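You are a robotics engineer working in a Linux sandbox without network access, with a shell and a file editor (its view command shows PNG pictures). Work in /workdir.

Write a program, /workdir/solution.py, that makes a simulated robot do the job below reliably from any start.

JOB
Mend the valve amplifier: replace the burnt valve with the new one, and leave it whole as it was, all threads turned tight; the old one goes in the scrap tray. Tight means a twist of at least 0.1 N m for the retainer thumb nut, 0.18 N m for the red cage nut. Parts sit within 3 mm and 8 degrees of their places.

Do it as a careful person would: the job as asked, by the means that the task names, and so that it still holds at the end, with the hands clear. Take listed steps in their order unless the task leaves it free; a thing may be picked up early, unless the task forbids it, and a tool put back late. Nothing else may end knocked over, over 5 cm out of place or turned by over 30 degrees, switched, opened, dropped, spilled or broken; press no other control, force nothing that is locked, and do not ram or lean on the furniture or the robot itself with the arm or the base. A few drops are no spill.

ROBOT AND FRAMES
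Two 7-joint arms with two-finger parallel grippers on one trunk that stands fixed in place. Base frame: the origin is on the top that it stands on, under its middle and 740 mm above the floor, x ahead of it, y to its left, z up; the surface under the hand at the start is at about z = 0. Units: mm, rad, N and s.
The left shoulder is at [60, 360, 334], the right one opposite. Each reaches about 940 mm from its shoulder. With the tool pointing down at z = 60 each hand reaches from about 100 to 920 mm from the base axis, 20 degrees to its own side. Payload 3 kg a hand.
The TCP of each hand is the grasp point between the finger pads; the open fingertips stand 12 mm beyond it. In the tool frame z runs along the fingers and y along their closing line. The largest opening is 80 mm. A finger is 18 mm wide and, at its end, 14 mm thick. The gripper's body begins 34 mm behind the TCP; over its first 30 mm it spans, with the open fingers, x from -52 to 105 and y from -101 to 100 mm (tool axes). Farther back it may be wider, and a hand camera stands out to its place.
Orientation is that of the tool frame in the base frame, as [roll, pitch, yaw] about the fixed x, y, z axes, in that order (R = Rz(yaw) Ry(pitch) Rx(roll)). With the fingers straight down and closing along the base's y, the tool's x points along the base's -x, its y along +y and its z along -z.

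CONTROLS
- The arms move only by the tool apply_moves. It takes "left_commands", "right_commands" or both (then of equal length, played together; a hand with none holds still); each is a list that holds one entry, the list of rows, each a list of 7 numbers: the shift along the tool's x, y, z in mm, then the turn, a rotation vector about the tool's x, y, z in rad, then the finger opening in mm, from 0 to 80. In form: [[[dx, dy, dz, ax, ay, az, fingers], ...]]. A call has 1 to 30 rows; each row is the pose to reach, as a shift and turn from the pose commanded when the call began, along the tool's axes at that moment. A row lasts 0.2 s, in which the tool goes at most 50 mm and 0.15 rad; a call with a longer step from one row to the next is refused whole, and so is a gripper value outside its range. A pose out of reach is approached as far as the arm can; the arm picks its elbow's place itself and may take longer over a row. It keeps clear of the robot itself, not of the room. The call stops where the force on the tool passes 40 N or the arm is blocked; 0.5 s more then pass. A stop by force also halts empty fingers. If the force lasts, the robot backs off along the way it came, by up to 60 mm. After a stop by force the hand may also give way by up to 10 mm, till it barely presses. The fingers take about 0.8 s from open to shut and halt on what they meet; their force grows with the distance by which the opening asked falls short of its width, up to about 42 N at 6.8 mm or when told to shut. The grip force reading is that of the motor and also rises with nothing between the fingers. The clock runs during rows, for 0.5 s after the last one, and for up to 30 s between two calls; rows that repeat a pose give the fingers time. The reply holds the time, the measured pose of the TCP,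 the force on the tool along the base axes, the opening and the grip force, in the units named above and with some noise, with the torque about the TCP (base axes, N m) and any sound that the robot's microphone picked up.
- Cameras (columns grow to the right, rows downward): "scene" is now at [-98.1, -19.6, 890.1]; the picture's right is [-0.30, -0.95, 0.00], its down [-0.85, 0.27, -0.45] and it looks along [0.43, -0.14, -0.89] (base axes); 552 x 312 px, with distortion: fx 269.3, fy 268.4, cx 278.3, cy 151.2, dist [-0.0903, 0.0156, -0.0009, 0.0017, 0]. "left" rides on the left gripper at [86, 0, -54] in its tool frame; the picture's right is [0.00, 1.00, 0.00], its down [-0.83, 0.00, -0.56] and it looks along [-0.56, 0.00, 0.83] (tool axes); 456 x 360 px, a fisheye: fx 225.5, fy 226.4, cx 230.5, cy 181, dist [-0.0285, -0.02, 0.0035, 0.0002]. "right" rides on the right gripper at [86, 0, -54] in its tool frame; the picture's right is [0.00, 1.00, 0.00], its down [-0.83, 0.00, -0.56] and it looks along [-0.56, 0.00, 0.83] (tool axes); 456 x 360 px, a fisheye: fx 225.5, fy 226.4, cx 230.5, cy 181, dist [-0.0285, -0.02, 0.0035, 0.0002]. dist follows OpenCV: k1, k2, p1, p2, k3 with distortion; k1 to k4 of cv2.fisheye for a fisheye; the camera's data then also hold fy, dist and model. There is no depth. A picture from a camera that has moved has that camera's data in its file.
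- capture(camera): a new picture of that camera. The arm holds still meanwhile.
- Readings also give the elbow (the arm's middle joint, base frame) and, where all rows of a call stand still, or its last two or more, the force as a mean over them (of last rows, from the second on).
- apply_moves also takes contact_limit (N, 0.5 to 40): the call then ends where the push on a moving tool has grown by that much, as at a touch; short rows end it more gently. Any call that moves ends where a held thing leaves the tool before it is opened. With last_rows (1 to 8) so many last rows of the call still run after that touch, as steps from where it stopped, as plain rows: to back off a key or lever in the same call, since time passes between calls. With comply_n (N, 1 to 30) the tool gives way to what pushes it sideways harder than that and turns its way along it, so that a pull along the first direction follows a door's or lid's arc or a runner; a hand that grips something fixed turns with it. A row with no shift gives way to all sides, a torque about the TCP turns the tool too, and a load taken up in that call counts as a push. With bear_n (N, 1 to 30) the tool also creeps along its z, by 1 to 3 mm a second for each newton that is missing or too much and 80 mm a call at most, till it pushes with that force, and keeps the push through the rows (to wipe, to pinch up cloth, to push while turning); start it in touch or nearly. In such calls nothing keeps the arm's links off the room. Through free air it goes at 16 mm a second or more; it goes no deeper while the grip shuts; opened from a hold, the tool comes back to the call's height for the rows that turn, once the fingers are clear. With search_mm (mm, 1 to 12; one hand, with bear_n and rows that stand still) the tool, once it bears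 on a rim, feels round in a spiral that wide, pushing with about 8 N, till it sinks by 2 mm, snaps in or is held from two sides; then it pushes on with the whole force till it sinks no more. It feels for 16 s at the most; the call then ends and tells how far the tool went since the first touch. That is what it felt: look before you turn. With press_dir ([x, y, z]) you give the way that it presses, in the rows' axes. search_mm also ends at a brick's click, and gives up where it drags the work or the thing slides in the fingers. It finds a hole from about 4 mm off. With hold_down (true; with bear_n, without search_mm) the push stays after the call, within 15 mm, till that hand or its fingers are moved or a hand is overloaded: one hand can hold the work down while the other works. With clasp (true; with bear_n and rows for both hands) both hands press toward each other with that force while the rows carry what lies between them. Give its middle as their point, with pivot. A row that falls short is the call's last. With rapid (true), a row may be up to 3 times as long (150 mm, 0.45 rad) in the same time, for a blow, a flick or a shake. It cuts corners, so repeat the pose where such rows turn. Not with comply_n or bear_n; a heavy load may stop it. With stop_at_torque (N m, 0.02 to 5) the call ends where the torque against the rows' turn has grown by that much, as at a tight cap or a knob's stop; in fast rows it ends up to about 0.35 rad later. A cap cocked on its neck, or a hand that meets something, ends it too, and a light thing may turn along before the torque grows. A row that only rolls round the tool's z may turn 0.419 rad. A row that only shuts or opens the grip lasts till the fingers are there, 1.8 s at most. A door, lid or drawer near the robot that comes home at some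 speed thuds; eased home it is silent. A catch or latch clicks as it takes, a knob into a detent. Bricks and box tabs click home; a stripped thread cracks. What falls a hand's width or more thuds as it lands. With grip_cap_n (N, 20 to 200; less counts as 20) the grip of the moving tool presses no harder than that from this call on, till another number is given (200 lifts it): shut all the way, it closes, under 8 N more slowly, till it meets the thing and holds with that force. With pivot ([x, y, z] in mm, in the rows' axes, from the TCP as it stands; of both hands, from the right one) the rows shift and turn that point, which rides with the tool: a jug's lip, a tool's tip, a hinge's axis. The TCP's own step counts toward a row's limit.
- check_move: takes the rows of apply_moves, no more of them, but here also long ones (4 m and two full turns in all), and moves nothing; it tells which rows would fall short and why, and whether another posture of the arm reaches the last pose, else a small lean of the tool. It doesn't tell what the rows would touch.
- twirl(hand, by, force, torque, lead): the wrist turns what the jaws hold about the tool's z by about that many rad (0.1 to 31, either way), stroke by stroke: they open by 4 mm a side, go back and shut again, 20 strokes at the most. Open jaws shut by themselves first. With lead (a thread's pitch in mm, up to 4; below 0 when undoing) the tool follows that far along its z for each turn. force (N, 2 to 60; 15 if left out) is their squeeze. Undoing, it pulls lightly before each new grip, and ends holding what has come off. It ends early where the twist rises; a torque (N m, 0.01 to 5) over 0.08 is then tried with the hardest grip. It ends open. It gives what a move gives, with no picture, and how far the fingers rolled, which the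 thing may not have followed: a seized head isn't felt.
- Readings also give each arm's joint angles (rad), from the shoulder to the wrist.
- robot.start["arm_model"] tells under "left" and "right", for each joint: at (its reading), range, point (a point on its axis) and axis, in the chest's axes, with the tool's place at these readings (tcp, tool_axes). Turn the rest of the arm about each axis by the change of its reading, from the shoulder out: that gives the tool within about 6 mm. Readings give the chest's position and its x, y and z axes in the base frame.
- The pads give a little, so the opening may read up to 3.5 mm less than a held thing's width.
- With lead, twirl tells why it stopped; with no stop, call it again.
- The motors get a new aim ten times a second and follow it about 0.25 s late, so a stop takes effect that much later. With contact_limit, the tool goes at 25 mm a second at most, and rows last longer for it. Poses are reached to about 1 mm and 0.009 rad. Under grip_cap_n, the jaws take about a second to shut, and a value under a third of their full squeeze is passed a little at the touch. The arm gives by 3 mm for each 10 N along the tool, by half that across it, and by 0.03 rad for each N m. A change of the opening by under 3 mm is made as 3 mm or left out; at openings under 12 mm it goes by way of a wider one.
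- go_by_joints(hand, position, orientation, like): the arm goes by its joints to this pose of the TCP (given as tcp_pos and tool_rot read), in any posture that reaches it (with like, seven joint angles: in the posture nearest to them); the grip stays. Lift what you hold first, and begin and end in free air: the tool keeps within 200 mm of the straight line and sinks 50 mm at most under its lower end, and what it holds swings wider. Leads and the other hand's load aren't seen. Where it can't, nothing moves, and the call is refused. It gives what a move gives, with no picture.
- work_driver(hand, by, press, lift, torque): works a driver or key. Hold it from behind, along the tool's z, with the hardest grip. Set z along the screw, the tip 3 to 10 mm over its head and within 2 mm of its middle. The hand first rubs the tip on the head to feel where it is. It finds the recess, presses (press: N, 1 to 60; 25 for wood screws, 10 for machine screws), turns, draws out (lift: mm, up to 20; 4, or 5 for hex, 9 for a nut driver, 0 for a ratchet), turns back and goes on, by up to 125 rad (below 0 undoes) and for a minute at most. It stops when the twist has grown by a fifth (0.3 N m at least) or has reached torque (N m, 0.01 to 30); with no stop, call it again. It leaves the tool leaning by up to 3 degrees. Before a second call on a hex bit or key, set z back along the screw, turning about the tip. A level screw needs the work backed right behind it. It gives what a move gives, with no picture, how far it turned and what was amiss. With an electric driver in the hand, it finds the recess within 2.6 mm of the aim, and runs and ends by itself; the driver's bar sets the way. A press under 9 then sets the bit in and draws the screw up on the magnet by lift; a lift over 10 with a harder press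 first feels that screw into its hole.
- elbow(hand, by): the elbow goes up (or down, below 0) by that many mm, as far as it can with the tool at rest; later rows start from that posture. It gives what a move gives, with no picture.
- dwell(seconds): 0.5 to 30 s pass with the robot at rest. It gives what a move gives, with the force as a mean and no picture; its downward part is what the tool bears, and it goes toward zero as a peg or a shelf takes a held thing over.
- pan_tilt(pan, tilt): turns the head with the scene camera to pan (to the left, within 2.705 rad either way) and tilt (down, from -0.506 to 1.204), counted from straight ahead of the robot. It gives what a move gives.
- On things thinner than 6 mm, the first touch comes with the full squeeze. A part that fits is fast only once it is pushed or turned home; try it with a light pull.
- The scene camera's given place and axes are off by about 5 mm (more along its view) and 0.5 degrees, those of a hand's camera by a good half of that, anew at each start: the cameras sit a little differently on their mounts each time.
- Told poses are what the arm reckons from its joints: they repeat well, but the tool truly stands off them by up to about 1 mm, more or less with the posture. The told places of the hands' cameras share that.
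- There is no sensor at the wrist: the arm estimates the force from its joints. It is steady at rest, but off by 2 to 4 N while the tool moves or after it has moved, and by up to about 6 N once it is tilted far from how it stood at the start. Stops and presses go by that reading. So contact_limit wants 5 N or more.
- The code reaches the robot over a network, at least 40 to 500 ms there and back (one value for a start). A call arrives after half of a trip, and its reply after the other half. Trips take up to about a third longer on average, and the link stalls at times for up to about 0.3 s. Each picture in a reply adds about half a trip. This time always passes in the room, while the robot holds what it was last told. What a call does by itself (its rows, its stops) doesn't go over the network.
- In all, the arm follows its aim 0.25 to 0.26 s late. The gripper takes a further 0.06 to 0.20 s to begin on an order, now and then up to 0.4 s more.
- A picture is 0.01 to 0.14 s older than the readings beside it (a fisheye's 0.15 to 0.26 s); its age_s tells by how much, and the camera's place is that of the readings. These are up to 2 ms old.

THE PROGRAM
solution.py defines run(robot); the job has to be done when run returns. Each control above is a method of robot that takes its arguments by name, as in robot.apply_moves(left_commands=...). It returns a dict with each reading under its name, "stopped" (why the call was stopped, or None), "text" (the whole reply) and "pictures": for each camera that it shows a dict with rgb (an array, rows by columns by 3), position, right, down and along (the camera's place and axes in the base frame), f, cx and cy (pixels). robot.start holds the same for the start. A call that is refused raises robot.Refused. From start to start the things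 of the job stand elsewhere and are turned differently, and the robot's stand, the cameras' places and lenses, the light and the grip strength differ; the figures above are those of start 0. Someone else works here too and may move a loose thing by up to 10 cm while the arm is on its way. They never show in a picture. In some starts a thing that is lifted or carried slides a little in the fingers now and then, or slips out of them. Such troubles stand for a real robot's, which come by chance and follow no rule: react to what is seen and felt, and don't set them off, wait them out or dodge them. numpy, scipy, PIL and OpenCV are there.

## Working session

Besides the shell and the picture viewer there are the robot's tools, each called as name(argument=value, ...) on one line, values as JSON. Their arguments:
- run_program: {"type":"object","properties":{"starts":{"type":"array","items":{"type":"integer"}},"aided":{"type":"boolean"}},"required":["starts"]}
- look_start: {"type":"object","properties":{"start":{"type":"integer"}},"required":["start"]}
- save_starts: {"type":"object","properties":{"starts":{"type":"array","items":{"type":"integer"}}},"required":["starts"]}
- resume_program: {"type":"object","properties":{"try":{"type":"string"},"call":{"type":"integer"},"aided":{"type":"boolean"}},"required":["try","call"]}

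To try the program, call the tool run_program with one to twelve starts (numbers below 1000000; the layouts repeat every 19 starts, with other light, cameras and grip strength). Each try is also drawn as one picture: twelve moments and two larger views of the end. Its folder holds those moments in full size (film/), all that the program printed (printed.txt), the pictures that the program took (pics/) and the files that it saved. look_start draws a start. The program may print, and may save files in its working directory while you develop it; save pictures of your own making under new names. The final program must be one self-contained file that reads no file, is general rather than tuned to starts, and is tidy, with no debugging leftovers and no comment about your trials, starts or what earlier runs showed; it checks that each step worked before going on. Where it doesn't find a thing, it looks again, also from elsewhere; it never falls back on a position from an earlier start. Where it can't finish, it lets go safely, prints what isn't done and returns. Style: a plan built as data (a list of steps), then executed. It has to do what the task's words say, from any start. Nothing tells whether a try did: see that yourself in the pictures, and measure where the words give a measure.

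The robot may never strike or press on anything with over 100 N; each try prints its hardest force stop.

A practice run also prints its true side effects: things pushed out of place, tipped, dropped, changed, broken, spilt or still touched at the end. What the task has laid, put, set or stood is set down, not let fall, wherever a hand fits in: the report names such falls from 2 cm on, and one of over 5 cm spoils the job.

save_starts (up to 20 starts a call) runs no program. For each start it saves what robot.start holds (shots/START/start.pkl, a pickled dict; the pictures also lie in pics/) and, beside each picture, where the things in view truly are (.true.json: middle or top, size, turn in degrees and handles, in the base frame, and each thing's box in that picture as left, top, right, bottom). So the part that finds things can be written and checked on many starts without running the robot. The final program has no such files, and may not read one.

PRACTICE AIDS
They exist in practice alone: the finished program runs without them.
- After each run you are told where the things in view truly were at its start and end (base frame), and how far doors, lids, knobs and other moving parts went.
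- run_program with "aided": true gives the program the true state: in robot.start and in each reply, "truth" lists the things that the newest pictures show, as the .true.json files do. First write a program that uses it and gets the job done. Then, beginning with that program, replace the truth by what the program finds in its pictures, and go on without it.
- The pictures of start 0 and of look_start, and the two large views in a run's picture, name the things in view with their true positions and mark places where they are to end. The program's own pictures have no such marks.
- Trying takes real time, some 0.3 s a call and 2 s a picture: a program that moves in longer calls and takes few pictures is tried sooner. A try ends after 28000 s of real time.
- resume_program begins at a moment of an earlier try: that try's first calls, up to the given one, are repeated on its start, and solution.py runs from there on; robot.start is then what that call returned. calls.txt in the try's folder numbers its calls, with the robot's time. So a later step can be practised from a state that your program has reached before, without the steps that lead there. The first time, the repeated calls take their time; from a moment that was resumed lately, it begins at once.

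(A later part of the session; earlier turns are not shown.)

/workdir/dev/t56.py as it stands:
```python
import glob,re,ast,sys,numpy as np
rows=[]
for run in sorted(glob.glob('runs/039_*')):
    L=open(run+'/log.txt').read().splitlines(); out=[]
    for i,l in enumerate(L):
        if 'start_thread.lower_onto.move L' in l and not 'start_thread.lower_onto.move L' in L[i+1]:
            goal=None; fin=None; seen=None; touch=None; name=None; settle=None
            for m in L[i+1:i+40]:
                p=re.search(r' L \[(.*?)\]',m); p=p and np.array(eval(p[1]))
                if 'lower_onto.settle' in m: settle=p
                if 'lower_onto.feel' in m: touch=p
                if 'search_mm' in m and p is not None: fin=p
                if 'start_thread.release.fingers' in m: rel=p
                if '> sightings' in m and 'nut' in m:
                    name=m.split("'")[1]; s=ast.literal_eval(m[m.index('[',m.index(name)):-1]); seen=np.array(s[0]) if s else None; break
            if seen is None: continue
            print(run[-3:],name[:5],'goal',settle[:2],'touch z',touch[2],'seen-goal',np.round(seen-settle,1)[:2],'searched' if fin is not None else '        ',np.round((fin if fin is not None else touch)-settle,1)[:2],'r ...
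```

run_program(starts=[119,120,121,122,123,124,125,126,127,128,129,130], aided=true)

```text
start 119: the program ran to its end; ended at 1343 s after 722 calls; force stops 0; side effects: none; picture: runs/040_start119/film.png
truly, at the start (base frame, mm): valve cage middle [254.0, 12.0, 107.0], turned -90.0 degrees; new valve middle [230.0, -249.0, 15.0], turned 90.0 degrees; red cage nut middle [254.0, 12.0, 170.0], turned -90.0 degrees; burnt valve middle [254.0, -53.0, 96.0], turned -90.0 degrees; scrap top [309.0, 267.0, 4.0], turned -55.0 degrees; leaflet middle [515.0, -13.0, 133.0], turned -90.0 degrees; red bar magnet middle [371.0, -333.0, 13.0], turned -90.0 degrees; blue bar magnet middle [371.0, -437.0, 13.0], turned -90.0 degrees; brass base plate middle [298.0, -385.0, 31.0], turned -90.0 degrees; valve holding block middle [266.0, -195.0, 11.0], turned -90.0 degrees; scrap tray middle [309.0, 267.0, 15.0], turned -55.0 degrees; cover board middle [281.0, -385.0, 8.0], turned -90.0 degrees; valve amplifier middle [299.0, 10.0, 87.0], turned -90.0 degrees
truly, at the end (base frame, mm): valve cage middle [251.0, 15.0, 107.0], turned -91.0 degrees; red cage nut middle [252.0, 14.0, 170.0], turned -123.0 degrees; burnt valve middle [301.0, 266.0, 19.0], turned -50.0 degrees; scrap top [309.0, 267.0, 4.0], turned -55.0 degrees; valve amplifier middle [296.0, 11.0, 87.0], turned -91.0 degrees; valve amplifier tone knob middle [201.0, 18.0, 32.0], turned to 0.0 degrees (shut 0.0, open 300.0); valve amplifier volume knob middle [202.0, 75.0, 32.0], turned to 0.0 degrees (shut 0.0, open 300.0); leaflet middle [515.0, -13.0, 133.0], turned -90.0 degrees; valve holding block middle [266.0, -195.0, 11.0], turned -90.0 degrees; leaflet middle [570.0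, -610.0, 133.0], turned -90.0 degrees; scrap tray middle [309.0, 267.0, 15.0], turned -55.0 degrees; blue bar magnet middle [371.0, -437.0, 13.0], turned -90.0 degrees; brass base plate middle [298.0, -385.0, 31.0], turned -90.0 degrees; pickup cover middle [198.0, -385.0, 25.0], turned -90.0 degrees; black coil middle [306.0, -825.0, 15.0], turned -90.0 degrees
truly, parts that move: valve amplifier tone knob turns from 0 (shut) to 300 (open) degrees: 0 at the start, 0 to 0 on the way, 0 at the end; valve amplifier volume knob turns from 0 (shut) to 300 (open) degrees: 0 at the start, 0 to 0 on the way, 0 at the end
The amplifier is mended.

start 120: the program ran to its end; ended at 1733 s after 859 calls; force stops 0; side effects: none; picture: runs/040_start120/film.png
truly, at the start (base frame, mm): valve cage middle [304.0, -38.0, 107.0], turned -90.0 degrees; new valve middle [314.0, -214.0, 15.0], turned 170.0 degrees; red cage nut middle [304.0, -38.0, 170.0], turned -90.0 degrees; burnt valve middle [304.0, -103.0, 96.0], turned -90.0 degrees; scrap top [361.0, 220.0, 4.0], turned -112.0 degrees; leaflet middle [580.0, -108.0, 133.0], turned -86.0 degrees; valve amplifier middle [349.0, -40.0, 87.0], turned -90.0 degrees; red bar magnet middle [421.0, -383.0, 13.0], turned -90.0 degrees; scrap tray middle [361.0, 220.0, 15.0], turned -112.0 degrees; valve amplifier volume knob middle [253.0, 22.0, 32.0], turned to 0.0 degrees (shut 0.0, open 300.0)
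truly, at the end (base frame, mm): valve cage middle [301.0, -35.0, 107.0], turned -92.0 degrees; red cage nut middle [301.0, -35.0, 170.0], turned -125.0 degrees; burnt valve middle [353.0, 216.0, 19.0], turned -50.0 degrees; scrap top [361.0, 220.0, 4.0], turned -112.0 degrees; valve amplifier middle [345.0, -38.0, 87.0], turned -92.0 degrees; valve amplifier tone knob middle [250.0, -31.0, 32.0], turned to 0.0 degrees (shut 0.0, open 300.0); valve amplifier volume knob middle [252.0, 26.0, 32.0], turned to 0.0 degrees (shut 0.0, open 300.0); leaflet middle [580.0, -108.0, 133.0], turned -86.0 degrees; valve holding block middle [325.0, -288.0, 11.0], turned -93.0 degrees; pickup cover middle [248.0, -435.0, 25.0], turned -90.0 degrees; scrap tray middle [361.0, 220.0, 15.0], turned -112.0 degrees; brass base plate middle [348.0, -435.0, 31.0], turned -90.0 degrees; blue bar magnet middle [421.0, -487.0, 13.0], turned -90.0 degrees; cover board middle [331.0, -435.0, 8.0], turned -90.0 degrees; leaflet middle [620.0, -660.0, 133.0], turned -90.0 degrees
truly, parts that move: valve amplifier volume knob turns from 0 (shut) to 300 (open) degrees: 0 at the start, 0 to 0 on the way, 0 at the end; valve amplifier tone knob turns from 0 (shut) to 300 (open) degrees: 0 at the start, 0 to 0 on the way, 0 at the end
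Mishap: the inner thumb nut is no longer where it stood.
The amplifier is mended.

start 121: the program ran to its end; ended at 1352 s after 757 calls; force stops 0; side effects: none; picture: runs/040_start121/film.png
truly, at the start (base frame, mm): valve cage middle [254.0, -38.0, 107.0], turned -90.0 degrees; new valve middle [414.0, -234.0, 15.0], turned 7.0 degrees; red cage nut middle [254.0, -38.0, 170.0], turned -90.0 degrees; burnt valve middle [254.0, -103.0, 96.0], turned -90.0 degrees; scrap top [232.0, 230.0, 4.0], turned -91.0 degrees; leaflet middle [561.0, 2.0, 133.0], turned -93.0 degrees; valve amplifier middle [299.0, -40.0, 87.0], turned -90.0 degrees; red bar magnet middle [371.0, -383.0, 13.0], turned -90.0 degrees; valve holding block middle [353.0, -245.0, 11.0], turned -99.0 degrees
truly, at the end (base frame, mm): valve cage middle [254.0, -38.0, 107.0], turned -90.0 degrees; red cage nut middle [254.0, -38.0, 170.0], turned -124.0 degrees; burnt valve middle [227.0, 222.0, 19.0], turned -33.0 degrees; scrap top [232.0, 230.0, 4.0], turned -91.0 degrees; valve amplifier middle [298.0, -40.0, 87.0], turned -90.0 degrees; valve amplifier tone knob middle [203.0, -35.0, 32.0], turned to 0.0 degrees (shut 0.0, open 300.0); valve amplifier volume knob middle [203.0, 22.0, 32.0], turned to 0.0 degrees (shut 0.0, open 300.0); leaflet middle [561.0, 2.0, 133.0], turned -93.0 degrees; valve holding block middle [353.0, -245.0, 11.0], turned -99.0 degrees; blue bar magnet middle [371.0, -487.0, 13.0], turned -90.0 degrees; leaflet middle [570.0, -660.0, 133.0], turned -90.0 degrees; brass base plate middle [298.0, -435.0, 31.0], turned -90.0 degrees; scrap tray middle [232.0, 230.0, 15.0], turned -91.0 degrees; pickup cover middle [198.0,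 -435.0, 25.0], turned -90.0 degrees; cover board middle [281.0, -435.0, 8.0], turned -90.0 degrees; red bar magnet middle [371.0, -383.0, 13.0], turned -90.0 degrees
truly, parts that move: valve amplifier tone knob turns from 0 (shut) to 300 (open) degrees: 0 at the start, 0 to 0 on the way, 0 at the end; valve amplifier volume knob turns from 0 (shut) to 300 (open) degrees: 0 at the start, 0 to 0 on the way, 0 at the end
The amplifier is mended.

start 122: the program ran to its end; ended at 1378 s after 744 calls; force stops 0; side effects: none; picture: runs/040_start122/film.png
truly, at the start (base frame, mm): valve cage middle [304.0, 62.0, 107.0], turned -90.0 degrees; new valve middle [213.0, -118.0, 15.0], turned 102.0 degrees; red cage nut middle [304.0, 62.0, 170.0], turned -90.0 degrees; burnt valve middle [304.0, -3.0, 96.0], turned -90.0 degrees; scrap top [328.0, 282.0, 4.0], turned -76.0 degrees; leaflet middle [613.0, 18.0, 133.0], turned -89.0 degrees; valve amplifier middle [349.0, 60.0, 87.0], turned -90.0 degrees; scrap tray middle [328.0, 282.0, 15.0], turned -76.0 degrees; valve amplifier volume knob middle [253.0, 122.0, 32.0], turned to 0.0 degrees (shut 0.0, open 300.0); red bar magnet middle [421.0, -283.0, 13.0], turned -90.0 degrees; valve amplifier tone knob middle [253.0, 65.0, 32.0], turned to 0.0 degrees (shut 0.0, open 300.0)
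truly, at the end (base frame, mm): valve cage middle [304.0, 63.0, 107.0], turned -90.0 degrees; new valve middle [302.0, -3.0, 96.0], turned -91.0 degrees; red cage nut middle [303.0, 62.0, 170.0], turned -120.0 degrees; burnt valve middle [321.0, 280.0, 19.0], turned -62.0 degrees; scrap top [328.0, 282.0, 4.0], turned -76.0 degrees; valve amplifier middle [347.0, 60.0, 87.0], turned -90.0 degrees; valve amplifier tone knob middle [252.0, 66.0, 32.0], turned to 0.0 degrees (shut 0.0, open 300.0); valve amplifier volume knob middle [253.0, 123.0, 32.0], turned to 0.0 degrees (shut 0.0, open 300.0); valve holding block middle [196.0, -69.0, 11.0], turned -93.0 degrees; scrap tray middle [328.0, 282.0, 15.0], turned -76.0 degrees; leaflet middle [613.0, 18.0, 133.0], turned -89.0 degrees; black coil middle [356.0, -775.0, 15.0], turned -90.0 degrees; pole piece board middle [336.0, -775.0, 9.0], turned -90.0 degrees; cream coil middle [414.0, -775.0, 15.0], turned -90.0 degrees; leaflet middle [620.0, -560.0, 133.0], turned -90.0 degrees
truly, parts that move: valve amplifier volume knob turns from 0 (shut) to 300 (open) degrees: 0 at the start, 0 to 0 on the way, 0 at the end; valve amplifier tone knob turns from 0 (shut) to 300 (open) degrees: 0 at the start, 0 to 0 on the way, 0 at the end
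The amplifier is mended.

start 123: the program ran to its end; ended at 1676 s after 770 calls; force stops 0; side effects: none; picture: runs/040_start123/film.png
truly, at the start (base frame, mm): valve cage middle [304.0, 12.0, 107.0], turned -90.0 degrees; new valve middle [374.0, -185.0, 15.0], turned 168.0 degrees; red cage nut middle [304.0, 12.0, 170.0], turned -90.0 degrees; burnt valve middle [304.0, -53.0, 96.0], turned -90.0 degrees; scrap top [334.0, 224.0, 4.0], turned -89.0 degrees; leaflet middle [579.0, -41.0, 133.0], turned -97.0 degrees; valve amplifier middle [349.0, 10.0, 87.0], turned -90.0 degrees; scrap tray middle [334.0, 224.0, 15.0], turned -89.0 degrees; red bar magnet middle [421.0, -333.0, 13.0], turned -90.0 degrees; leaflet middle [620.0, -610.0, 133.0], turned -90.0 degrees
truly, at the end (base frame, mm): valve cage middle [303.0, 11.0, 107.0], turned -90.0 degrees; red cage nut middle [303.0, 12.0, 170.0], turned -133.0 degrees; burnt valve middle [317.0, 218.0, 19.0], turned -30.0 degrees; scrap top [334.0, 224.0, 4.0], turned -89.0 degrees; valve amplifier middle [347.0, 10.0, 87.0], turned -90.0 degrees; valve amplifier tone knob middle [252.0, 15.0, 32.0], turned to 0.0 degrees (shut 0.0, open 300.0); valve amplifier volume knob middle [253.0, 72.0, 32.0], turned to 0.0 degrees (shut 0.0, open 300.0); leaflet middle [579.0, -41.0, 133.0], turned -97.0 degrees; valve holding block middle [316.0, -195.0, 11.0], turned -90.0 degrees; scrap tray middle [334.0, 224.0, 15.0], turned -89.0 degrees; pickup cover middle [248.0, -385.0, 25.0], turned -90.0 degrees; blue bar magnet middle [421.0, -437.0, 13.0], turned -90.0 degrees; brass base plate middle [348.0, -385.0, 31.0], turned -90.0 degrees; leaflet middle [620.0, -610.0, 133.0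], turned -90.0 degrees; black coil middle [356.0, -825.0, 15.0], turned -90.0 degrees
truly, parts that move: valve amplifier tone knob turns from 0 (shut) to 300 (open) degrees: 0 at the start, 0 to 0 on the way, 0 at the end; valve amplifier volume knob turns from 0 (shut) to 300 (open) degrees: 0 at the start, 0 to 0 on the way, 0 at the end
Mishap: the left hand lost what it held.
The amplifier is mended.

start 124: the program ran to its end; ended at 1663 s after 837 calls; force stops 0; side effects: none; picture: runs/040_start124/film.png
truly, at the start (base frame, mm): valve cage middle [304.0, 12.0, 107.0], turned -90.0 degrees; new valve middle [329.0, -166.0, 15.0], turned -87.0 degrees; red cage nut middle [304.0, 12.0, 170.0], turned -90.0 degrees; burnt valve middle [304.0, -53.0, 96.0], turned -90.0 degrees; scrap top [322.0, 279.0, 4.0], turned -70.0 degrees; leaflet middle [581.0, -31.0, 133.0], turned -95.0 degrees; red bar magnet middle [421.0, -333.0, 13.0], turned -90.0 degrees; valve amplifier middle [348.0, 10.0, 87.0], turned -90.0 degrees; valve holding block middle [385.0, -221.0, 11.0], turned -112.0 degrees
truly, at the end (base frame, mm): valve cage middle [301.0, 14.0, 107.0], turned -91.0 degrees; red cage nut middle [302.0, 13.0, 170.0], turned -131.0 degrees; burnt valve middle [312.0, 271.0, 19.0], turned -52.0 degrees; scrap top [322.0, 279.0, 4.0], turned -70.0 degrees; pickup cover middle [248.0, -385.0, 25.0], turned -90.0 degrees; blue bar magnet middle [421.0, -437.0, 13.0], turned -90.0 degrees; brass base plate middle [348.0, -385.0, 31.0], turned -90.0 degrees; leaflet middle [620.0, -610.0, 133.0], turned -90.0 degrees; black coil middle [356.0, -825.0, 15.0], turned -90.0 degrees
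truly, parts that move: valve amplifier tone knob turns from 0 (shut) to 300 (open) degrees: 0 at the start, 0 to 0 on the way, 0 at the end; valve amplifier volume knob turns from 0 (shut) to 300 (open) degrees: 0 at the start, 0 to 0 on the way, 0 at the end
Mishap: the outer thumb nut is no longer where it stood.
The amplifier is mended.

start 125: the program ran to its end; ended at 1412 s after 756 calls; force stops 0; side effects: none; picture: runs/040_start125/film.png
truly, at the start (base frame, mm): valve cage middle [254.0, -38.0, 107.0], turned -90.0 degrees; new valve middle [339.0, -276.0, 15.0], turned 12.0 degrees; red cage nut middle [254.0, -38.0, 170.0], turned -90.0 degrees; burnt valve middle [254.0, -103.0, 96.0], turned -90.0 degrees; scrap top [306.0, 231.0, 4.0], turned -82.0 degrees; red bar magnet middle [371.0, -383.0, 13.0], turned -90.0 degrees; leaflet middle [549.0, 27.0, 133.0], turned -86.0 degrees; blue bar magnet middle [371.0, -487.0, 13.0], turned -90.0 degrees; brass base plate middle [298.0, -435.0, 31.0], turned -90.0 degrees; cover board middle [281.0, -435.0, 8.0], turned -90.0 degrees; valve holding block middle [273.0, -260.0, 11.0], turned -112.0 degrees; pickup cover middle [198.0, -435.0, 25.0], turned -90.0 degrees; leaflet middle [570.0, -660.0, 133.0], turned -90.0 degrees
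truly, at the end (base frame, mm): valve cage middle [253.0, -37.0, 107.0], turned -90.0 degrees; red cage nut middle [253.0, -38.0, 170.0], turned -117.0 degrees; burnt valve middle [302.0, 225.0, 19.0], turned -21.0 degrees; scrap top [306.0, 231.0, 4.0], turned -82.0 degrees; valve amplifier middle [297.0, -40.0, 87.0], turned -90.0 degrees; valve amplifier tone knob middle [202.0, -34.0, 32.0], turned to 0.0 degrees (shut 0.0, open 300.0); valve amplifier volume knob middle [203.0, 23.0, 32.0], turned to 0.0 degrees (shut 0.0, open 300.0); leaflet middle [549.0, 27.0, 133.0], turned -86.0 degrees; valve holding block middle [273.0, -260.0, 11.0], turned -112.0 degrees; blue bar magnet middle [371.0, -487.0, 13.0], turned -90.0 degrees; leaflet middle [570.0, -660.0, 133.0], turned -90.0 degrees; brass base plate middle [298.0, -435.0, 31.0], turned -90.0 degrees; pickup cover middle [198.0, -435.0, 25.0], turned -90.0 degrees; scrap tray middle [306.0, 231.0, 15.0], turned -82.0 degrees; cover board middle [281.0, -435.0, 8.0], turned -90.0 degrees; red bar magnet middle [371.0, -383.0, 13.0], turned -90.0 degrees
truly, parts that move: valve amplifier tone knob turns from 0 (shut) to 300 (open) degrees: 0 at the start, 0 to 0 on the way, 0 at the end; valve amplifier volume knob turns from 0 (shut) to 300 (open) degrees: 0 at the start, 0 to 0 on the way, 0 at the end
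The amplifier is mended.

start 126: the program ran to its end; ended at 1510 s after 803 calls; force stops 0; side effects: none; picture: runs/040_start126/film.png
truly, at the start (base frame, mm): valve cage middle [304.0, 12.0, 107.0], turned -90.0 degrees; new valve middle [226.0, -14.0, 15.0], turned -8.0 degrees; red cage nut middle [304.0, 12.0, 170.0], turned -90.0 degrees; burnt valve middle [304.0, -53.0, 96.0], turned -90.0 degrees; scrap top [318.0, 279.0, 4.0], turned -102.0 degrees; leaflet middle [590.0, -46.0, 133.0], turned -84.0 degrees; scrap tray middle [318.0, 279.0, 15.0], turned -102.0 degrees
truly, at the end (base frame, mm): valve cage middle [304.0, 11.0, 107.0], turned -90.0 degrees; red cage nut middle [304.0, 12.0, 170.0], turned -143.0 degrees; burnt valve middle [310.0, 279.0, 19.0], turned -92.0 degrees; scrap top [318.0, 279.0, 4.0], turned -102.0 degrees; valve amplifier middle [348.0, 10.0, 87.0], turned -90.0 degrees; valve amplifier tone knob middle [253.0, 15.0, 32.0], turned to 0.0 degrees (shut 0.0, open 300.0); valve amplifier volume knob middle [253.0, 72.0, 32.0], turned to 0.0 degrees (shut 0.0, open 300.0); leaflet middle [590.0, -46.0, 133.0], turned -84.0 degrees; valve holding block middle [316.0, -195.0, 11.0], turned -90.0 degrees; scrap tray middle [318.0, 279.0, 15.0], turned -102.0 degrees; pickup cover middle [248.0, -385.0, 25.0], turned -90.0 degrees; blue bar magnet middle [421.0, -437.0, 13.0], turned -90.0 degrees; brass base plate middle [348.0, -385.0, 31.0], turned -90.0 degrees; leaflet middle [620.0, -610.0, 133.0], turned -90.0 degrees; black coil middle [356.0, -825.0, 15.0], turned -90.0 degrees
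truly, parts that move: valve amplifier tone knob turns from 0 (shut) to 300 (open) degrees: 0 at the start, 0 to 0 on the way, 0 at the end; valve amplifier volume knob turns from 0 (shut) to 300 (open) degrees: 0 at the start, 0 to 0 on the way, 0 at the end
Mishap: the retainer is no longer where it stood.
The amplifier is mended.

start 127: the program ran to its end; ended at 1558 s after 850 calls; force stops 0; side effects: none; picture: runs/040_start127/film.png
truly, at the start (base frame, mm): valve cage middle [254.0, 112.0, 107.0], turned -90.0 degrees; new valve middle [143.0, 58.0, 15.0], turned -84.0 degrees; red cage nut middle [254.0, 112.0, 170.0], turned -90.0 degrees; scrap top [323.0, 374.0, 4.0], turned -128.0 degrees; leaflet middle [552.0, 223.0, 133.0], turned -91.0 degrees; scrap tray middle [323.0, 374.0, 15.0], turned -128.0 degrees; valve amplifier middle [298.0, 110.0, 87.0], turned -90.0 degrees
truly, at the end (base frame, mm): valve cage middle [253.0, 114.0, 107.0], turned -91.0 degrees; red cage nut middle [253.0, 113.0, 170.0], turned -93.0 degrees; burnt valve middle [323.0, 364.0, 19.0], turned 9.0 degrees; scrap top [323.0, 374.0, 4.0], turned -128.0 degrees; valve amplifier middle [297.0, 111.0, 87.0], turned -91.0 degrees; valve amplifier tone knob middle [202.0, 117.0, 32.0], turned to 0.0 degrees (shut 0.0, open 300.0); valve amplifier volume knob middle [203.0, 174.0, 32.0], turned to 0.0 degrees (shut 0.0, open 300.0); valve holding block middle [167.0, 3.0, 11.0], turned -114.0 degrees; leaflet middle [552.0, 223.0, 133.0], turned -91.0 degrees; black coil middle [306.0, -725.0, 15.0], turned -90.0 degrees; cream coil middle [364.0, -725.0, 15.0], turned -90.0 degrees; pole piece board middle [286.0, -725.0, 9.0],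 turned -90.0 degrees; scrap tray middle [323.0, 374.0, 15.0], turned -128.0 degrees; leaflet middle [570.0, -510.0, 133.0], turned -90.0 degrees
truly, parts that move: valve amplifier tone knob turns from 0 (shut) to 300 (open) degrees: 0 at the start, 0 to 0 on the way, 0 at the end; valve amplifier volume knob turns from 0 (shut) to 300 (open) degrees: 0 at the start, 0 to 0 on the way, 0 at the end
Mishap: the left hand lost what it held.
The amplifier is mended.

start 128: the program ran to its end; ended at 1600 s after 830 calls; force stops 1, the hardest at 40 N; side effects: none; picture: runs/040_start128/film.png
truly, at the start (base frame, mm): valve cage middle [254.0, -38.0, 107.0], turned -90.0 degrees; new valve middle [152.0, -58.0, 15.0], turned -158.0 degrees; red cage nut middle [254.0, -38.0, 170.0], turned -90.0 degrees; scrap top [227.0, 199.0, 4.0], turned -90.0 degrees; leaflet middle [534.0, -132.0, 133.0], turned -91.0 degrees; leaflet middle [570.0, -660.0, 133.0], turned -90.0 degrees; red bar magnet middle [371.0, -383.0, 13.0], turned -90.0 degrees; blue bar magnet middle [371.0, -487.0, 13.0], turned -90.0 degrees
truly, at the end (base frame, mm): valve cage middle [252.0, -39.0, 107.0], turned -90.0 degrees; red cage nut middle [253.0, -38.0, 170.0], turned 158.0 degrees; burnt valve middle [209.0, 210.0, 19.0], turned -80.0 degrees; scrap top [227.0, 199.0, 4.0], turned -90.0 degrees; valve amplifier middle [297.0, -41.0, 87.0], turned -90.0 degrees; valve amplifier tone knob middle [202.0, -35.0, 32.0], turned to 0.0 degrees (shut 0.0, open 300.0); valve amplifier volume knob middle [202.0, 22.0, 32.0], turned to 0.0 degrees (shut 0.0, open 300.0); leaflet middle [534.0, -132.0, 133.0], turned -91.0 degrees; valve holding block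 middle [266.0, -245.0, 11.0], turned -90.0 degrees; scrap tray middle [227.0, 199.0, 15.0], turned -90.0 degrees; blue bar magnet middle [371.0, -487.0, 13.0], turned -90.0 degrees; brass base plate middle [298.0, -435.0, 31.0], turned -90.0 degrees; leaflet middle [570.0, -660.0, 133.0], turned -90.0 degrees; pickup cover middle [198.0, -435.0, 25.0], turned -90.0 degrees; cover board middle [281.0, -435.0, 8.0], turned -90.0 degrees; red bar magnet middle [371.0, -383.0, 13.0], turned -90.0 degrees
truly, parts that move: valve amplifier tone knob turns from 0 (shut) to 300 (open) degrees: 0 at the start, 0 to 0 on the way, 0 at the end; valve amplifier volume knob turns from 0 (shut) to 300 (open) degrees: 0 at the start, 0 to 0 on the way, 0 at the end
Mishap: the inner thumb nut is no longer where it stood.
The amplifier is mended.

start 129: the program ran to its end; ended at 1393 s after 738 calls; force stops 0; side effects: none; picture: runs/040_start129/film.png
truly, at the start (base frame, mm): valve cage middle [304.0, 12.0, 107.0], turned -90.0 degrees; new valve middle [345.0, -254.0, 15.0], turned -77.0 degrees; red cage nut middle [304.0, 12.0, 170.0], turned -90.0 degrees; burnt valve middle [304.0, -53.0, 96.0], turned -90.0 degrees; scrap top [335.0, 286.0, 4.0], turned -69.0 degrees; leaflet middle [580.0, -49.0, 133.0], turned -92.0 degrees; valve amplifier middle [349.0, 10.0, 87.0], turned -90.0 degrees; scrap tray middle [335.0, 286.0, 15.0], turned -69.0 degrees; red bar magnet middle [421.0, -333.0, 13.0], turned -90.0 degrees
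truly, at the end (base frame, mm): valve cage middle [303.0, 12.0, 107.0], turned -90.0 degrees; red cage nut middle [303.0, 12.0, 170.0], turned 150.0 degrees; burnt valve middle [319.0, 277.0, 19.0], turned -51.0 degrees; scrap top [335.0, 286.0, 4.0], turned -69.0 degrees; valve amplifier middle [348.0, 10.0, 87.0], turned -90.0 degrees; valve amplifier tone knob middle [253.0, 15.0, 32.0], turned to 0.0 degrees (shut 0.0, open 300.0); valve amplifier volume knob middle [253.0, 72.0, 32.0], turned to 0.0 degrees (shut 0.0, open 300.0); leaflet middle [580.0, -49.0, 133.0], turned -92.0 degrees; valve holding block middle [316.0, -195.0, 11.0], turned -90.0 degrees; scrap tray middle [335.0, 286.0, 15.0], turned -69.0 degrees; pickup cover middle [248.0, -385.0, 25.0], turned -90.0 degrees; blue bar magnet middle [421.0, -437.0, 13.0], turned -90.0 degrees; brass base plate middle [348.0, -385.0, 31.0], turned -90.0 degrees; leaflet middle [620.0, -610.0, 133.0], turned -90.0 degrees; black coil middle [356.0, -825.0, 15.0], turned -90.0 degrees
truly, parts that move: valve amplifier tone knob turns from 0 (shut) to 300 (open) degrees: 0 at the start, 0 to 0 on the way, 0 at the end; valve amplifier volume knob turns from 0 (shut) to 300 (open) degrees: 0 at the start, 0 to 0 on the way, 0 at the end
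The amplifier is mended.

start 130: the program ran to its end; ended at 2184 s after 1181 calls; force stops 0; side effects: none; picture: runs/040_start130/film.png
truly, at the start (base frame, mm): valve cage middle [254.0, 62.0, 107.0], turned -90.0 degrees; new valve middle [171.0, -111.0, 15.0], turned -162.0 degrees; red cage nut middle [254.0, 62.0, 170.0], turned -90.0 degrees; burnt valve middle [254.0, -3.0, 96.0], turned -90.0 degrees; scrap top [406.0, 313.0, 4.0], turned -94.0 degrees; leaflet middle [523.0, -29.0, 133.0], turned -93.0 degrees; red bar magnet middle [371.0, -283.0, 13.0], turned -90.0 degrees; scrap tray middle [406.0, 313.0, 15.0], turned -94.0 degrees
truly, at the end (base frame, mm): valve retainer middle [243.0, -1.0, 139.0], turned -93.0 degrees; valve cage middle [507.0, 601.0, 55.0], turned 0.0 degrees; new valve middle [243.0, -2.0, 96.0], turned -92.0 degrees; retainer thumb nut middle [522.0, 447.0, 7.0], turned -69.0 degrees; retainer thumb nut middle [251.0, -35.0, 143.0], turned -157.0 degrees; burnt valve middle [386.0, 281.0, 19.0], turned 32.0 degrees; valve amplifier middle [291.0, 58.0, 87.0], turned -94.0 degrees; valve amplifier tone knob middle [197.0, 69.0, 32.0], turned to 0.0 degrees (shut 0.0, open 300.0); valve holding block middle [266.0, -145.0, 11.0], turned -90.0 degrees; valve amplifier volume knob middle [200.0, 126.0, 32.0], turned to 0.0 degrees (shut 0.0, open 300.0); leaflet middle [527.0, -40.0, 133.0], turned -93.0 degrees; leaflet middle [570.0, -560.0, 133.0], turned -90.0 degrees; black coil middle [306.0, -775.0, 15.0], turned -90.0 degrees; red bar magnet middle [371.0, -283.0, 13.0], turned -90.0 degrees; cream coil middle [364.0, -775.0, 15.0], turned -90.0 degrees; pickup cover middle [198.0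, -335.0, 25.0], turned -90.0 degrees
truly, parts that move: valve amplifier tone knob turns from 0 (shut) to 300 (open) degrees: 0 at the start, 0 to 0 on the way, 0 at the end; valve amplifier volume knob turns from 0 (shut) to 300 (open) degrees: 0 at the start, 0 to 0 on the way, 0 at the end
Mishap: the outer thumb nut is not seen on its thread.
Mishap: the outer thumb nut is not between the fingers.
Mishap: the outer thumb nut is not between the fingers.
Mishap: the outer thumb nut is not between the fingers.
Mishap: the outer thumb nut is not found.
Mishap: the outer thumb nut is not between the fingers.
Mishap: the outer thumb nut is not between the fingers.
Not done: tighten the outer thumb nut; tighten the inner thumb nut; find the thumb nuts again; put the cage back; tighten the red cage nut.
```

```bash
cd /workdir; grep -n "STEP\|##\|REALIGN" runs/040_start130/log.txt | cut -c1-160; for r in runs/040_*; do echo $r; grep "REALIGN" $r/log.txt | cut -c13-120; done | head -120
```

```text
41:STEP 20 find_amplifier True
53:STEP 30 look_round True
103:STEP 79 undo red cage nut True
113:   > REALIGN probe cage True score 0.43 d [-0.1, 0.3] dyaw 0.17 at [254.4, 62.5] 
129:STEP 103 lift_off cage True
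134:STEP 106 square_up True
144:   > REALIGN probe cage False score 0.51 d [-0.8, 0.1] dyaw 0.18 at [253.9, 62.6] 
195:STEP 165 undo outer thumb nut True
286:STEP 255 undo inner thumb nut True
302:STEP 271 lift_off retainer True
334:STEP 300 scrap_burnt_valve True
344:   > REALIGN probe cage False score 0.53 d [-0.7, 0.1] dyaw -0.02 at [253.4, 62.5] 
456:STEP 415 fit_new_valve True
486:STEP 442 put_back retainer True
496:   > REALIGN probe cage False score 0.50 d [-1.8, 1.7] dyaw -0.77 at [252.3, 64.0] used
551:## Mishap: the outer thumb nut is not seen on its thread.
565:   > REALIGN real cage False score 0.49 d [-1.5, 2.1] dyaw -0.77 at [252.6, 64.5] used
697:## Mishap: the outer thumb nut is not between the fingers.
712:   > REALIGN real cage False score 0.51 d [-0.1, -0.6] dyaw -0.07 at [252.5, 63.9] 
858:## Mishap: the outer thumb nut is not between the fingers.
872:   > REALIGN real cage False score 0.53 d [0.4, -0.3] dyaw -0.04 at [253.0, 64.2] 
925:## Mishap: the outer thumb nut is not between the fingers.
937:   > REALIGN real cage False score 0.53 d [-0.1, -1.2] dyaw -0.12 at [252.5, 63.2] 
1151:## Mishap: the outer thumb nut is not found.
1166:   > REALIGN real cage False score 0.51 d [0.4, -0.9] dyaw -0.15 at [253.0, 63.6] 
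1316:## Mishap: the outer thumb nut is not between the fingers.
1330:   > REALIGN real cage False score 0.50 d [-5.8, -0.9] dyaw -2.71 at [246.8, 63.6] used
1354:## Mishap: the outer thumb nut is not between the fingers.
1357:STEP 1180 do_up outer thumb nut False
1359:STEP 1181 draw_back True
1360:## Not done: tighten the outer thumb nut; tighten the inner thumb nut; find the thumb nuts again; put the cage back; tighten the red cage nut.
runs/040_start119
 probe cage True score 0.43 d [0.1, 0.7] dyaw -0.15 at [253.3, 13.4] 
 probe cage False score 0.51 d [0.1, 0.1] dyaw -0.04 at [253.4, 13.6] 
 probe cage False score 0.54 d [-0.3, 0.3] dyaw -0.35 at [252.7, 13.6] 
 probe cage False score 0.49 d [-0.4, 0.5] dyaw -0.44 at [252.6, 13.8] 
 probe cage False score 0.51 d [-0.3, -0.2] dyaw -0.07 at [251.4, 14.7] 
 probe cage True score 0.43 d [-0.8, 0.5] dyaw -0.05 at [250.8, 15.4] 
runs/040_start120
 probe cage True score 0.45 d [-0.3, 0.1] dyaw 0.00 at [304.1, -37.2] 
 probe cage False score 0.51 d [0.1, -0.4] dyaw 0.08 at [304.4, -37.7] 
 probe cage False score 0.53 d [-0.7, -0.7] dyaw -0.27 at [303.7, -37.6] 
 probe cage False score 0.49 d [-0.7, -0.5] dyaw -0.27 at [303.6, -37.5] 
 real cage False score 0.48 d [0.8, -0.6] dyaw -0.46 at [302.8, -37.3] 
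 probe cage False score 0.50 d [0.1, -1.2] dyaw 0.19 at [303.3, -37.4] 
 probe cage True score 0.47 d [0.3, 0.3] dyaw 0.11 at [303.5, -35.9] 
runs/040_start121
 probe cage True score 0.42 d [-0.1, 0.4] dyaw -0.12 at [254.6, -38.1] 
 probe cage False score 0.50 d [-0.1, 1.0] dyaw 0.18 at [254.9, -37.5] 
 probe cage False score 0.53 d [-1.4, 0.3] dyaw 0.07 at [254.3, -37.5] 
 probe cage False score 0.50 d [-0.9, 0.3] dyaw 0.05 at [254.7, -37.5] 
 probe cage False score 0.50 d [-0.1, 0.3] dyaw -0.01 at [254.6, -37.8] 
 probe cage True score 0.43 d [-0.0, 0.3] dyaw 0.35 at [254.7, -37.8] 
runs/040_start122
 probe cage True score 0.45 d [-0.2, -0.3] dyaw -0.00 at [304.6, 62.3] 
 probe cage False score 0.53 d [-0.1, -0.5] dyaw 0.04 at [304.5, 62.0] 
 probe cage False score 0.54 d [-0.2, -0.1] dyaw -0.23 at [304.2, 61.8] 
 probe cage False score 0.52 d [-0.0, -0.0] dyaw -0.29 at [304.3, 61.9] 
 probe cage False score 0.52 d [-0.3, -0.5] dyaw -0.11 at [303.8, 62.1] 
 probe cage True score 0.43 d [0.3, 0.3] dyaw -0.05 at [304.4, 63.0] 
runs/040_start123
 probe cage True score 0.48 d [-0.8, 0.0] dyaw 0.01 at [302.3, 10.9] 
 probe cage False score 0.53 d [-0.7, -1.3] dyaw -0.11 at [301.6, 10.1] 
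 real cage False score 0.52 d [-0.1, -0.5] dyaw -0.11 at [301.7, 10.5] 
 probe cage False score 0.57 d [-0.1, -0.7] dyaw -0.13 at [301.7, 10.3] 
 probe cage False score 0.52 d [-0.1, -0.8] dyaw -0.24 at [301.7, 10.2] 
 probe cage False score 0.53 d [-0.8, -0.7] dyaw 0.15 at [301.2, 10.1] 
 probe cage True score 0.45 d [-0.8, -0.5] dyaw 0.06 at [301.1, 10.3] 
runs/040_start124
 probe cage True score 0.44 d [-0.1, -0.0] dyaw -0.04 at [303.3, 11.3] 
 probe cage False score 0.50 d [0.1, -0.7] dyaw 0.38 at [303.5, 10.9] 
 probe cage False score 0.53 d [-0.2, -0.6] dyaw 0.20 at [303.0, 10.4] 
 probe cage False score 0.50 d [-1.4, 0.4] dyaw -0.34 at [301.9, 11.4] 
 real cage False score 0.48 d [-1.8, 0.5] dyaw -0.31 at [301.4, 11.5] 
 probe cage False score 0.50 d [0.2, -0.7] dyaw 0.12 at [302.0, 11.4] 
 probe cage True score 0.46 d [-0.7, 0.5] dyaw 0.19 at [301.1, 12.7] 
runs/040_start125
 probe cage True score 0.42 d [0.2, 0.8] dyaw -0.03 at [254.9, -37.5] 
 probe cage False score 0.49 d [-0.7, 0.0] dyaw 0.48 at [254.8, -37.6] 
 probe cage False score 0.52 d [-0.6, -0.3] dyaw 0.32 at [254.1, -38.0] 
 probe cage False score 0.48 d [-0.3, -0.1] dyaw 0.15 at [254.4, -37.8] 
 probe cage False score 0.49 d [-0.6, -0.4] dyaw 0.47 at [253.9, -37.8] 
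 probe cage True score 0.46 d [-0.9, 0.5] dyaw 0.63 at [253.6, -37.0] 
runs/040_start126
 probe cage True score 0.44 d [-0.6, -0.0] dyaw -0.12 at [303.7, 10.9] 
 probe cage False score 0.50 d [-0.7, -0.8] dyaw 0.07 at [303.2, 10.0] 
 probe cage False score 0.53 d [0.1, -0.5] dyaw 0.05 at [303.4, 9.6] 
 real cage False score 0.51 d [0.1, 0.1] dyaw 0.06 at [303.4, 10.2] 
 probe cage False score 0.47 d [-0.1, 0.2] dyaw -0.02 at [303.2, 10.4] 
 probe cage False score 0.49 d [-0.7, -0.7] dyaw 0.27 at [303.2, 9.9] 
 probe cage True score 0.43 d [0.5, -1.3] dyaw 0.24 at [304.4, 9.4] 
runs/040_start127
 probe cage True score 0.46 d [-0.4, 0.1] dyaw -0.14 at [254.2, 112.8] 
 probe cage False score 0.52 d [-1.5, -0.5] dyaw 0.49 at [253.3, 112.6] 
 probe cage False score 0.54 d [-1.7, -0.1] dyaw 0.13 at [253.0, 113.1] 
 probe cage False score 0.51 d [-1.9, -0.4] dyaw 0.10 at [252.8, 112.7] 
 probe cage False score 0.50 d [-1.3, -0.2] dyaw 0.41 at [252.6, 113.5] 
 probe cage True score 0.46 d [-0.5, 0.7] dyaw 0.22 at [253.4, 114.5] 
 real cage True score 0.44 d [-0.2, 0.5] dyaw 0.37 at [253.7, 114.2] 
runs/040_start128
 probe cage True score 0.40 d [-0.5, 0.4] dyaw -0.18 at [253.2, -38.4] 
 probe cage False score 0.49 d [-0.7, 0.4] dyaw 0.43 at [252.7, -38.2] 
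 probe cage False score 0.51 d [-0.1, 0.9] dyaw 0.13 at [252.6, -38.4] 
 probe cage False score 0.48 d [-0.1, 1.0] dyaw 0.14 at [252.6, -38.4] 
 real cage False score 0.49 d [0.7, 0.2] dyaw 0.15 at [253.0, -39.1] 
 probe cage False score 0.49 d [0.1, 0.3] dyaw 0.05 at [252.5, -38.8] 
 probe cage True score 0.40 d [-0.3, -0.4] dyaw 0.25 at [252.1, -39.5] 
runs/040_start129
 probe cage True score 0.44 d [-0.3, -0.1] dyaw 0.32 at [302.5, 11.2] 
 probe cage False score 0.50 d [-0.1, -0.5] dyaw 0.42 at [302.7, 10.7] 
 probe cage False score 0.52 d [0.1, 0.1] dyaw 0.33 at [302.6, 10.9] 
 probe cage False score 0.49 d [-0.0, 0.1] dyaw 0.35 at [302.4, 10.9] 
 probe cage False score 0.50 d [-0.1, -0.1] dyaw 0.04 at [302.2, 10.5] 
 probe cage True score 0.45 d [-0.7, 0.3] dyaw 0.12 at [301.7, 11.0] 
runs/040_start130
 probe cage True score 0.43 d [-0.1, 0.3] dyaw 0.17 at [254.4, 62.5] 
 probe cage False score 0.51 d [-0.8, 0.1] dyaw 0.18 at [253.9, 62.6] 
 probe cage False score 0.53 d [-0.7, 0.1] dyaw -0.02 at [253.4, 62.5] 
 probe cage False score 0.50 d [-1.8, 1.7] dyaw -0.77 at [252.3, 64.0] used
 real cage False score 0.49 d [-1.5, 2.1] dyaw -0.77 at [252.6, 64.5] used
 real cage False score 0.51 d [-0.1, -0.6] dyaw -0.07 at [252.5, 63.9] 
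 real cage False score 0.53 d [0.4, -0.3] dyaw -0.04 at [253.0, 64.2] 
 real cage False score 0.53 d [-0.1, -1.2] dyaw -0.12 at [252.5, 63.2] 
 real cage False score 0.51 d [0.4, -0.9] dyaw -0.15 at [253.0, 63.6] 
 real cage False score 0.50 d [-5.8, -0.9] dyaw -2.71 at [246.8, 63.6] used
```

```bash
cd /workdir; sed -i 's/039/040/' dev/t56.py; python3 dev/t56.py
```

```text
119 outer goal [253.3 -82.5] touch z 165.8 seen-goal [-1.6  1.1] searched [-2.  -1.2] rel-seen [-0.4 -2.3]
119 red c goal [251.3  14.8] touch z 182.4 seen-goal [-0.2 -0.5]          [ 0.5 -0.7] rel-seen [ 0.7 -0.1]
120 inner goal [301.4 -70. ] touch z 158.9 seen-goal [ 2.1 -1. ]          [ 1.1 -1. ] rel-seen [-1.7 -0.1]
120 red c goal [303.5 -36.3] touch z 182.3 seen-goal [-1.   0.8]          [-0.4 -0.7] rel-seen [-0.3 -1. ]
121 outer goal [ 255.  -133.9] touch z 164.9 seen-goal [ 0.1 -0.4] searched [-0.5  0.6] rel-seen [-0.6  1. ]
121 inner goal [255.  -72.5] touch z 165.2 seen-goal [0.  0.1] searched [-0.6  0.9] rel-seen [-0.6  0.9]
121 red c goal [254.4 -38. ] touch z 182.0 seen-goal [-0.3 -0.4]          [0.  0.4] rel-seen [0.1 0.5]
122 outer goal [304.4 -33.7] touch z 165.8 seen-goal [-0.5  0.2] searched [-2.7 -0.9] rel-seen [-2.2 -1.1]
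122 inner goal [304.   28.6] touch z 164.2 seen-goal [ 0.  -0.4] searched [-1.  -0.4] rel-seen [-1.  0.]
122 red c goal [303.6  62.2] touch z 188.2 seen-goal [-0.2  0.4] searched [-1.  -0.3] rel-seen [-0.8 -0.7]
123 outer goal [301.6 -85.2] touch z 165.0 seen-goal [ 0.4 -0.2] searched [0.8 0.9] rel-seen [0.5 1.1]
123 inner goal [301.6 -23.1] touch z 164.8 seen-goal [ 0.3 -0.5] searched [1.  0.8] rel-seen [0.7 1.3]
123 red c goal [301.6  11. ] touch z 182.3 seen-goal [ 0.2 -0.2]          [0.8 0.3] rel-seen [0.8 1.2]
124 outer goal [302.6 -84.8] touch z 166.2 seen-goal [-2.   0.5] searched [-1.3  2.6] rel-seen [0.6 2.2]
124 inner goal [301.  -22.6] touch z 166.0 seen-goal [0.4 0.6] searched [0.4 1.5] rel-seen [0.  0.9]
124 red c goal [301.5  12. ] touch z 188.4 seen-goal [-0.1  0.2] searched [0.7 1.4] rel-seen [0.8 1.2]
125 outer goal [ 253.6 -133.6] touch z 159.1 seen-goal [0.1 0.6]          [-0.5 -0.2] rel-seen [-0.8 -1.1]
125 inner goal [254.  -70.5] touch z 158.8 seen-goal [-0.2 -0.8]          [-1.  -1.4] rel-seen [-0.8 -0.5]
125 red c goal [254.3 -37.2] touch z 182.2 seen-goal [-0.8 -0.9]          [-1.  -0.4] rel-seen [-0.3  0.1]
126 outer goal [303.3 -85.6] touch z 164.7 seen-goal [ 0.2 -0.3] searched [-0.1  1. ] rel-seen [-0.4  1.4]
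126 inner goal [303.7 -24. ] touch z 165.9 seen-goal [0. 0.] searched [0.  1.4] rel-seen [0.  1.4]
126 red c goal [303.6  10.6] touch z 187.9 seen-goal [ 0.  -0.5] searched [0.  0.2] rel-seen [0.  0.7]
127 outer goal [253.7  17. ] touch z 159.3 seen-goal [0.1 0.5]          [-0.9 -0.7] rel-seen [-1.1 -1.4]
127 inner goal [254.2  79.8] touch z 166.1 seen-goal [-0.6 -0.1] searched [-0.6 -1.8] rel-seen [ 0.  -1.7]
127 red c goal [253.8 113.5] touch z 184.7 seen-goal [-0.9  0.3] searched [-0.9 -0.1] rel-seen [-0.1 -1.6]
128 outer goal [ 252.2 -135.5] touch z 158.5 seen-goal [0.  0.2]          [1.  1.4] rel-seen [0.8 1. ]
128 inner goal [252.3 -73.3] touch z 164.6 seen-goal [-0.6  0.6] searched [0.7 1.3] rel-seen [2.1 0.3]
128 red c goal [252.4 -39.2] touch z 181.5 seen-goal [0.2 0. ]          [0.  0.4] rel-seen [-0.9  1.6]
129 outer goal [302.1 -85.2] touch z 158.7 seen-goal [-0.1 -0.6]          [0.5 0.5] rel-seen [0.9 1.5]
129 inner goal [302.6 -23.9] touch z 166.2 seen-goal [-0.1  0.2] searched [0.4 1.2] rel-seen [0.5 1.1]
129 red c goal [302.5  10.5] touch z 182.3 seen-goal [-0.3  0.4]          [0.2 0.8] rel-seen [0.5 0.9]
130 outer goal [254.6 -33.7] touch z 168.4 seen-goal [ 7.  -0.1] searched [ 7.3 -0.3] rel-seen [ 0.3 -0.2]
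```

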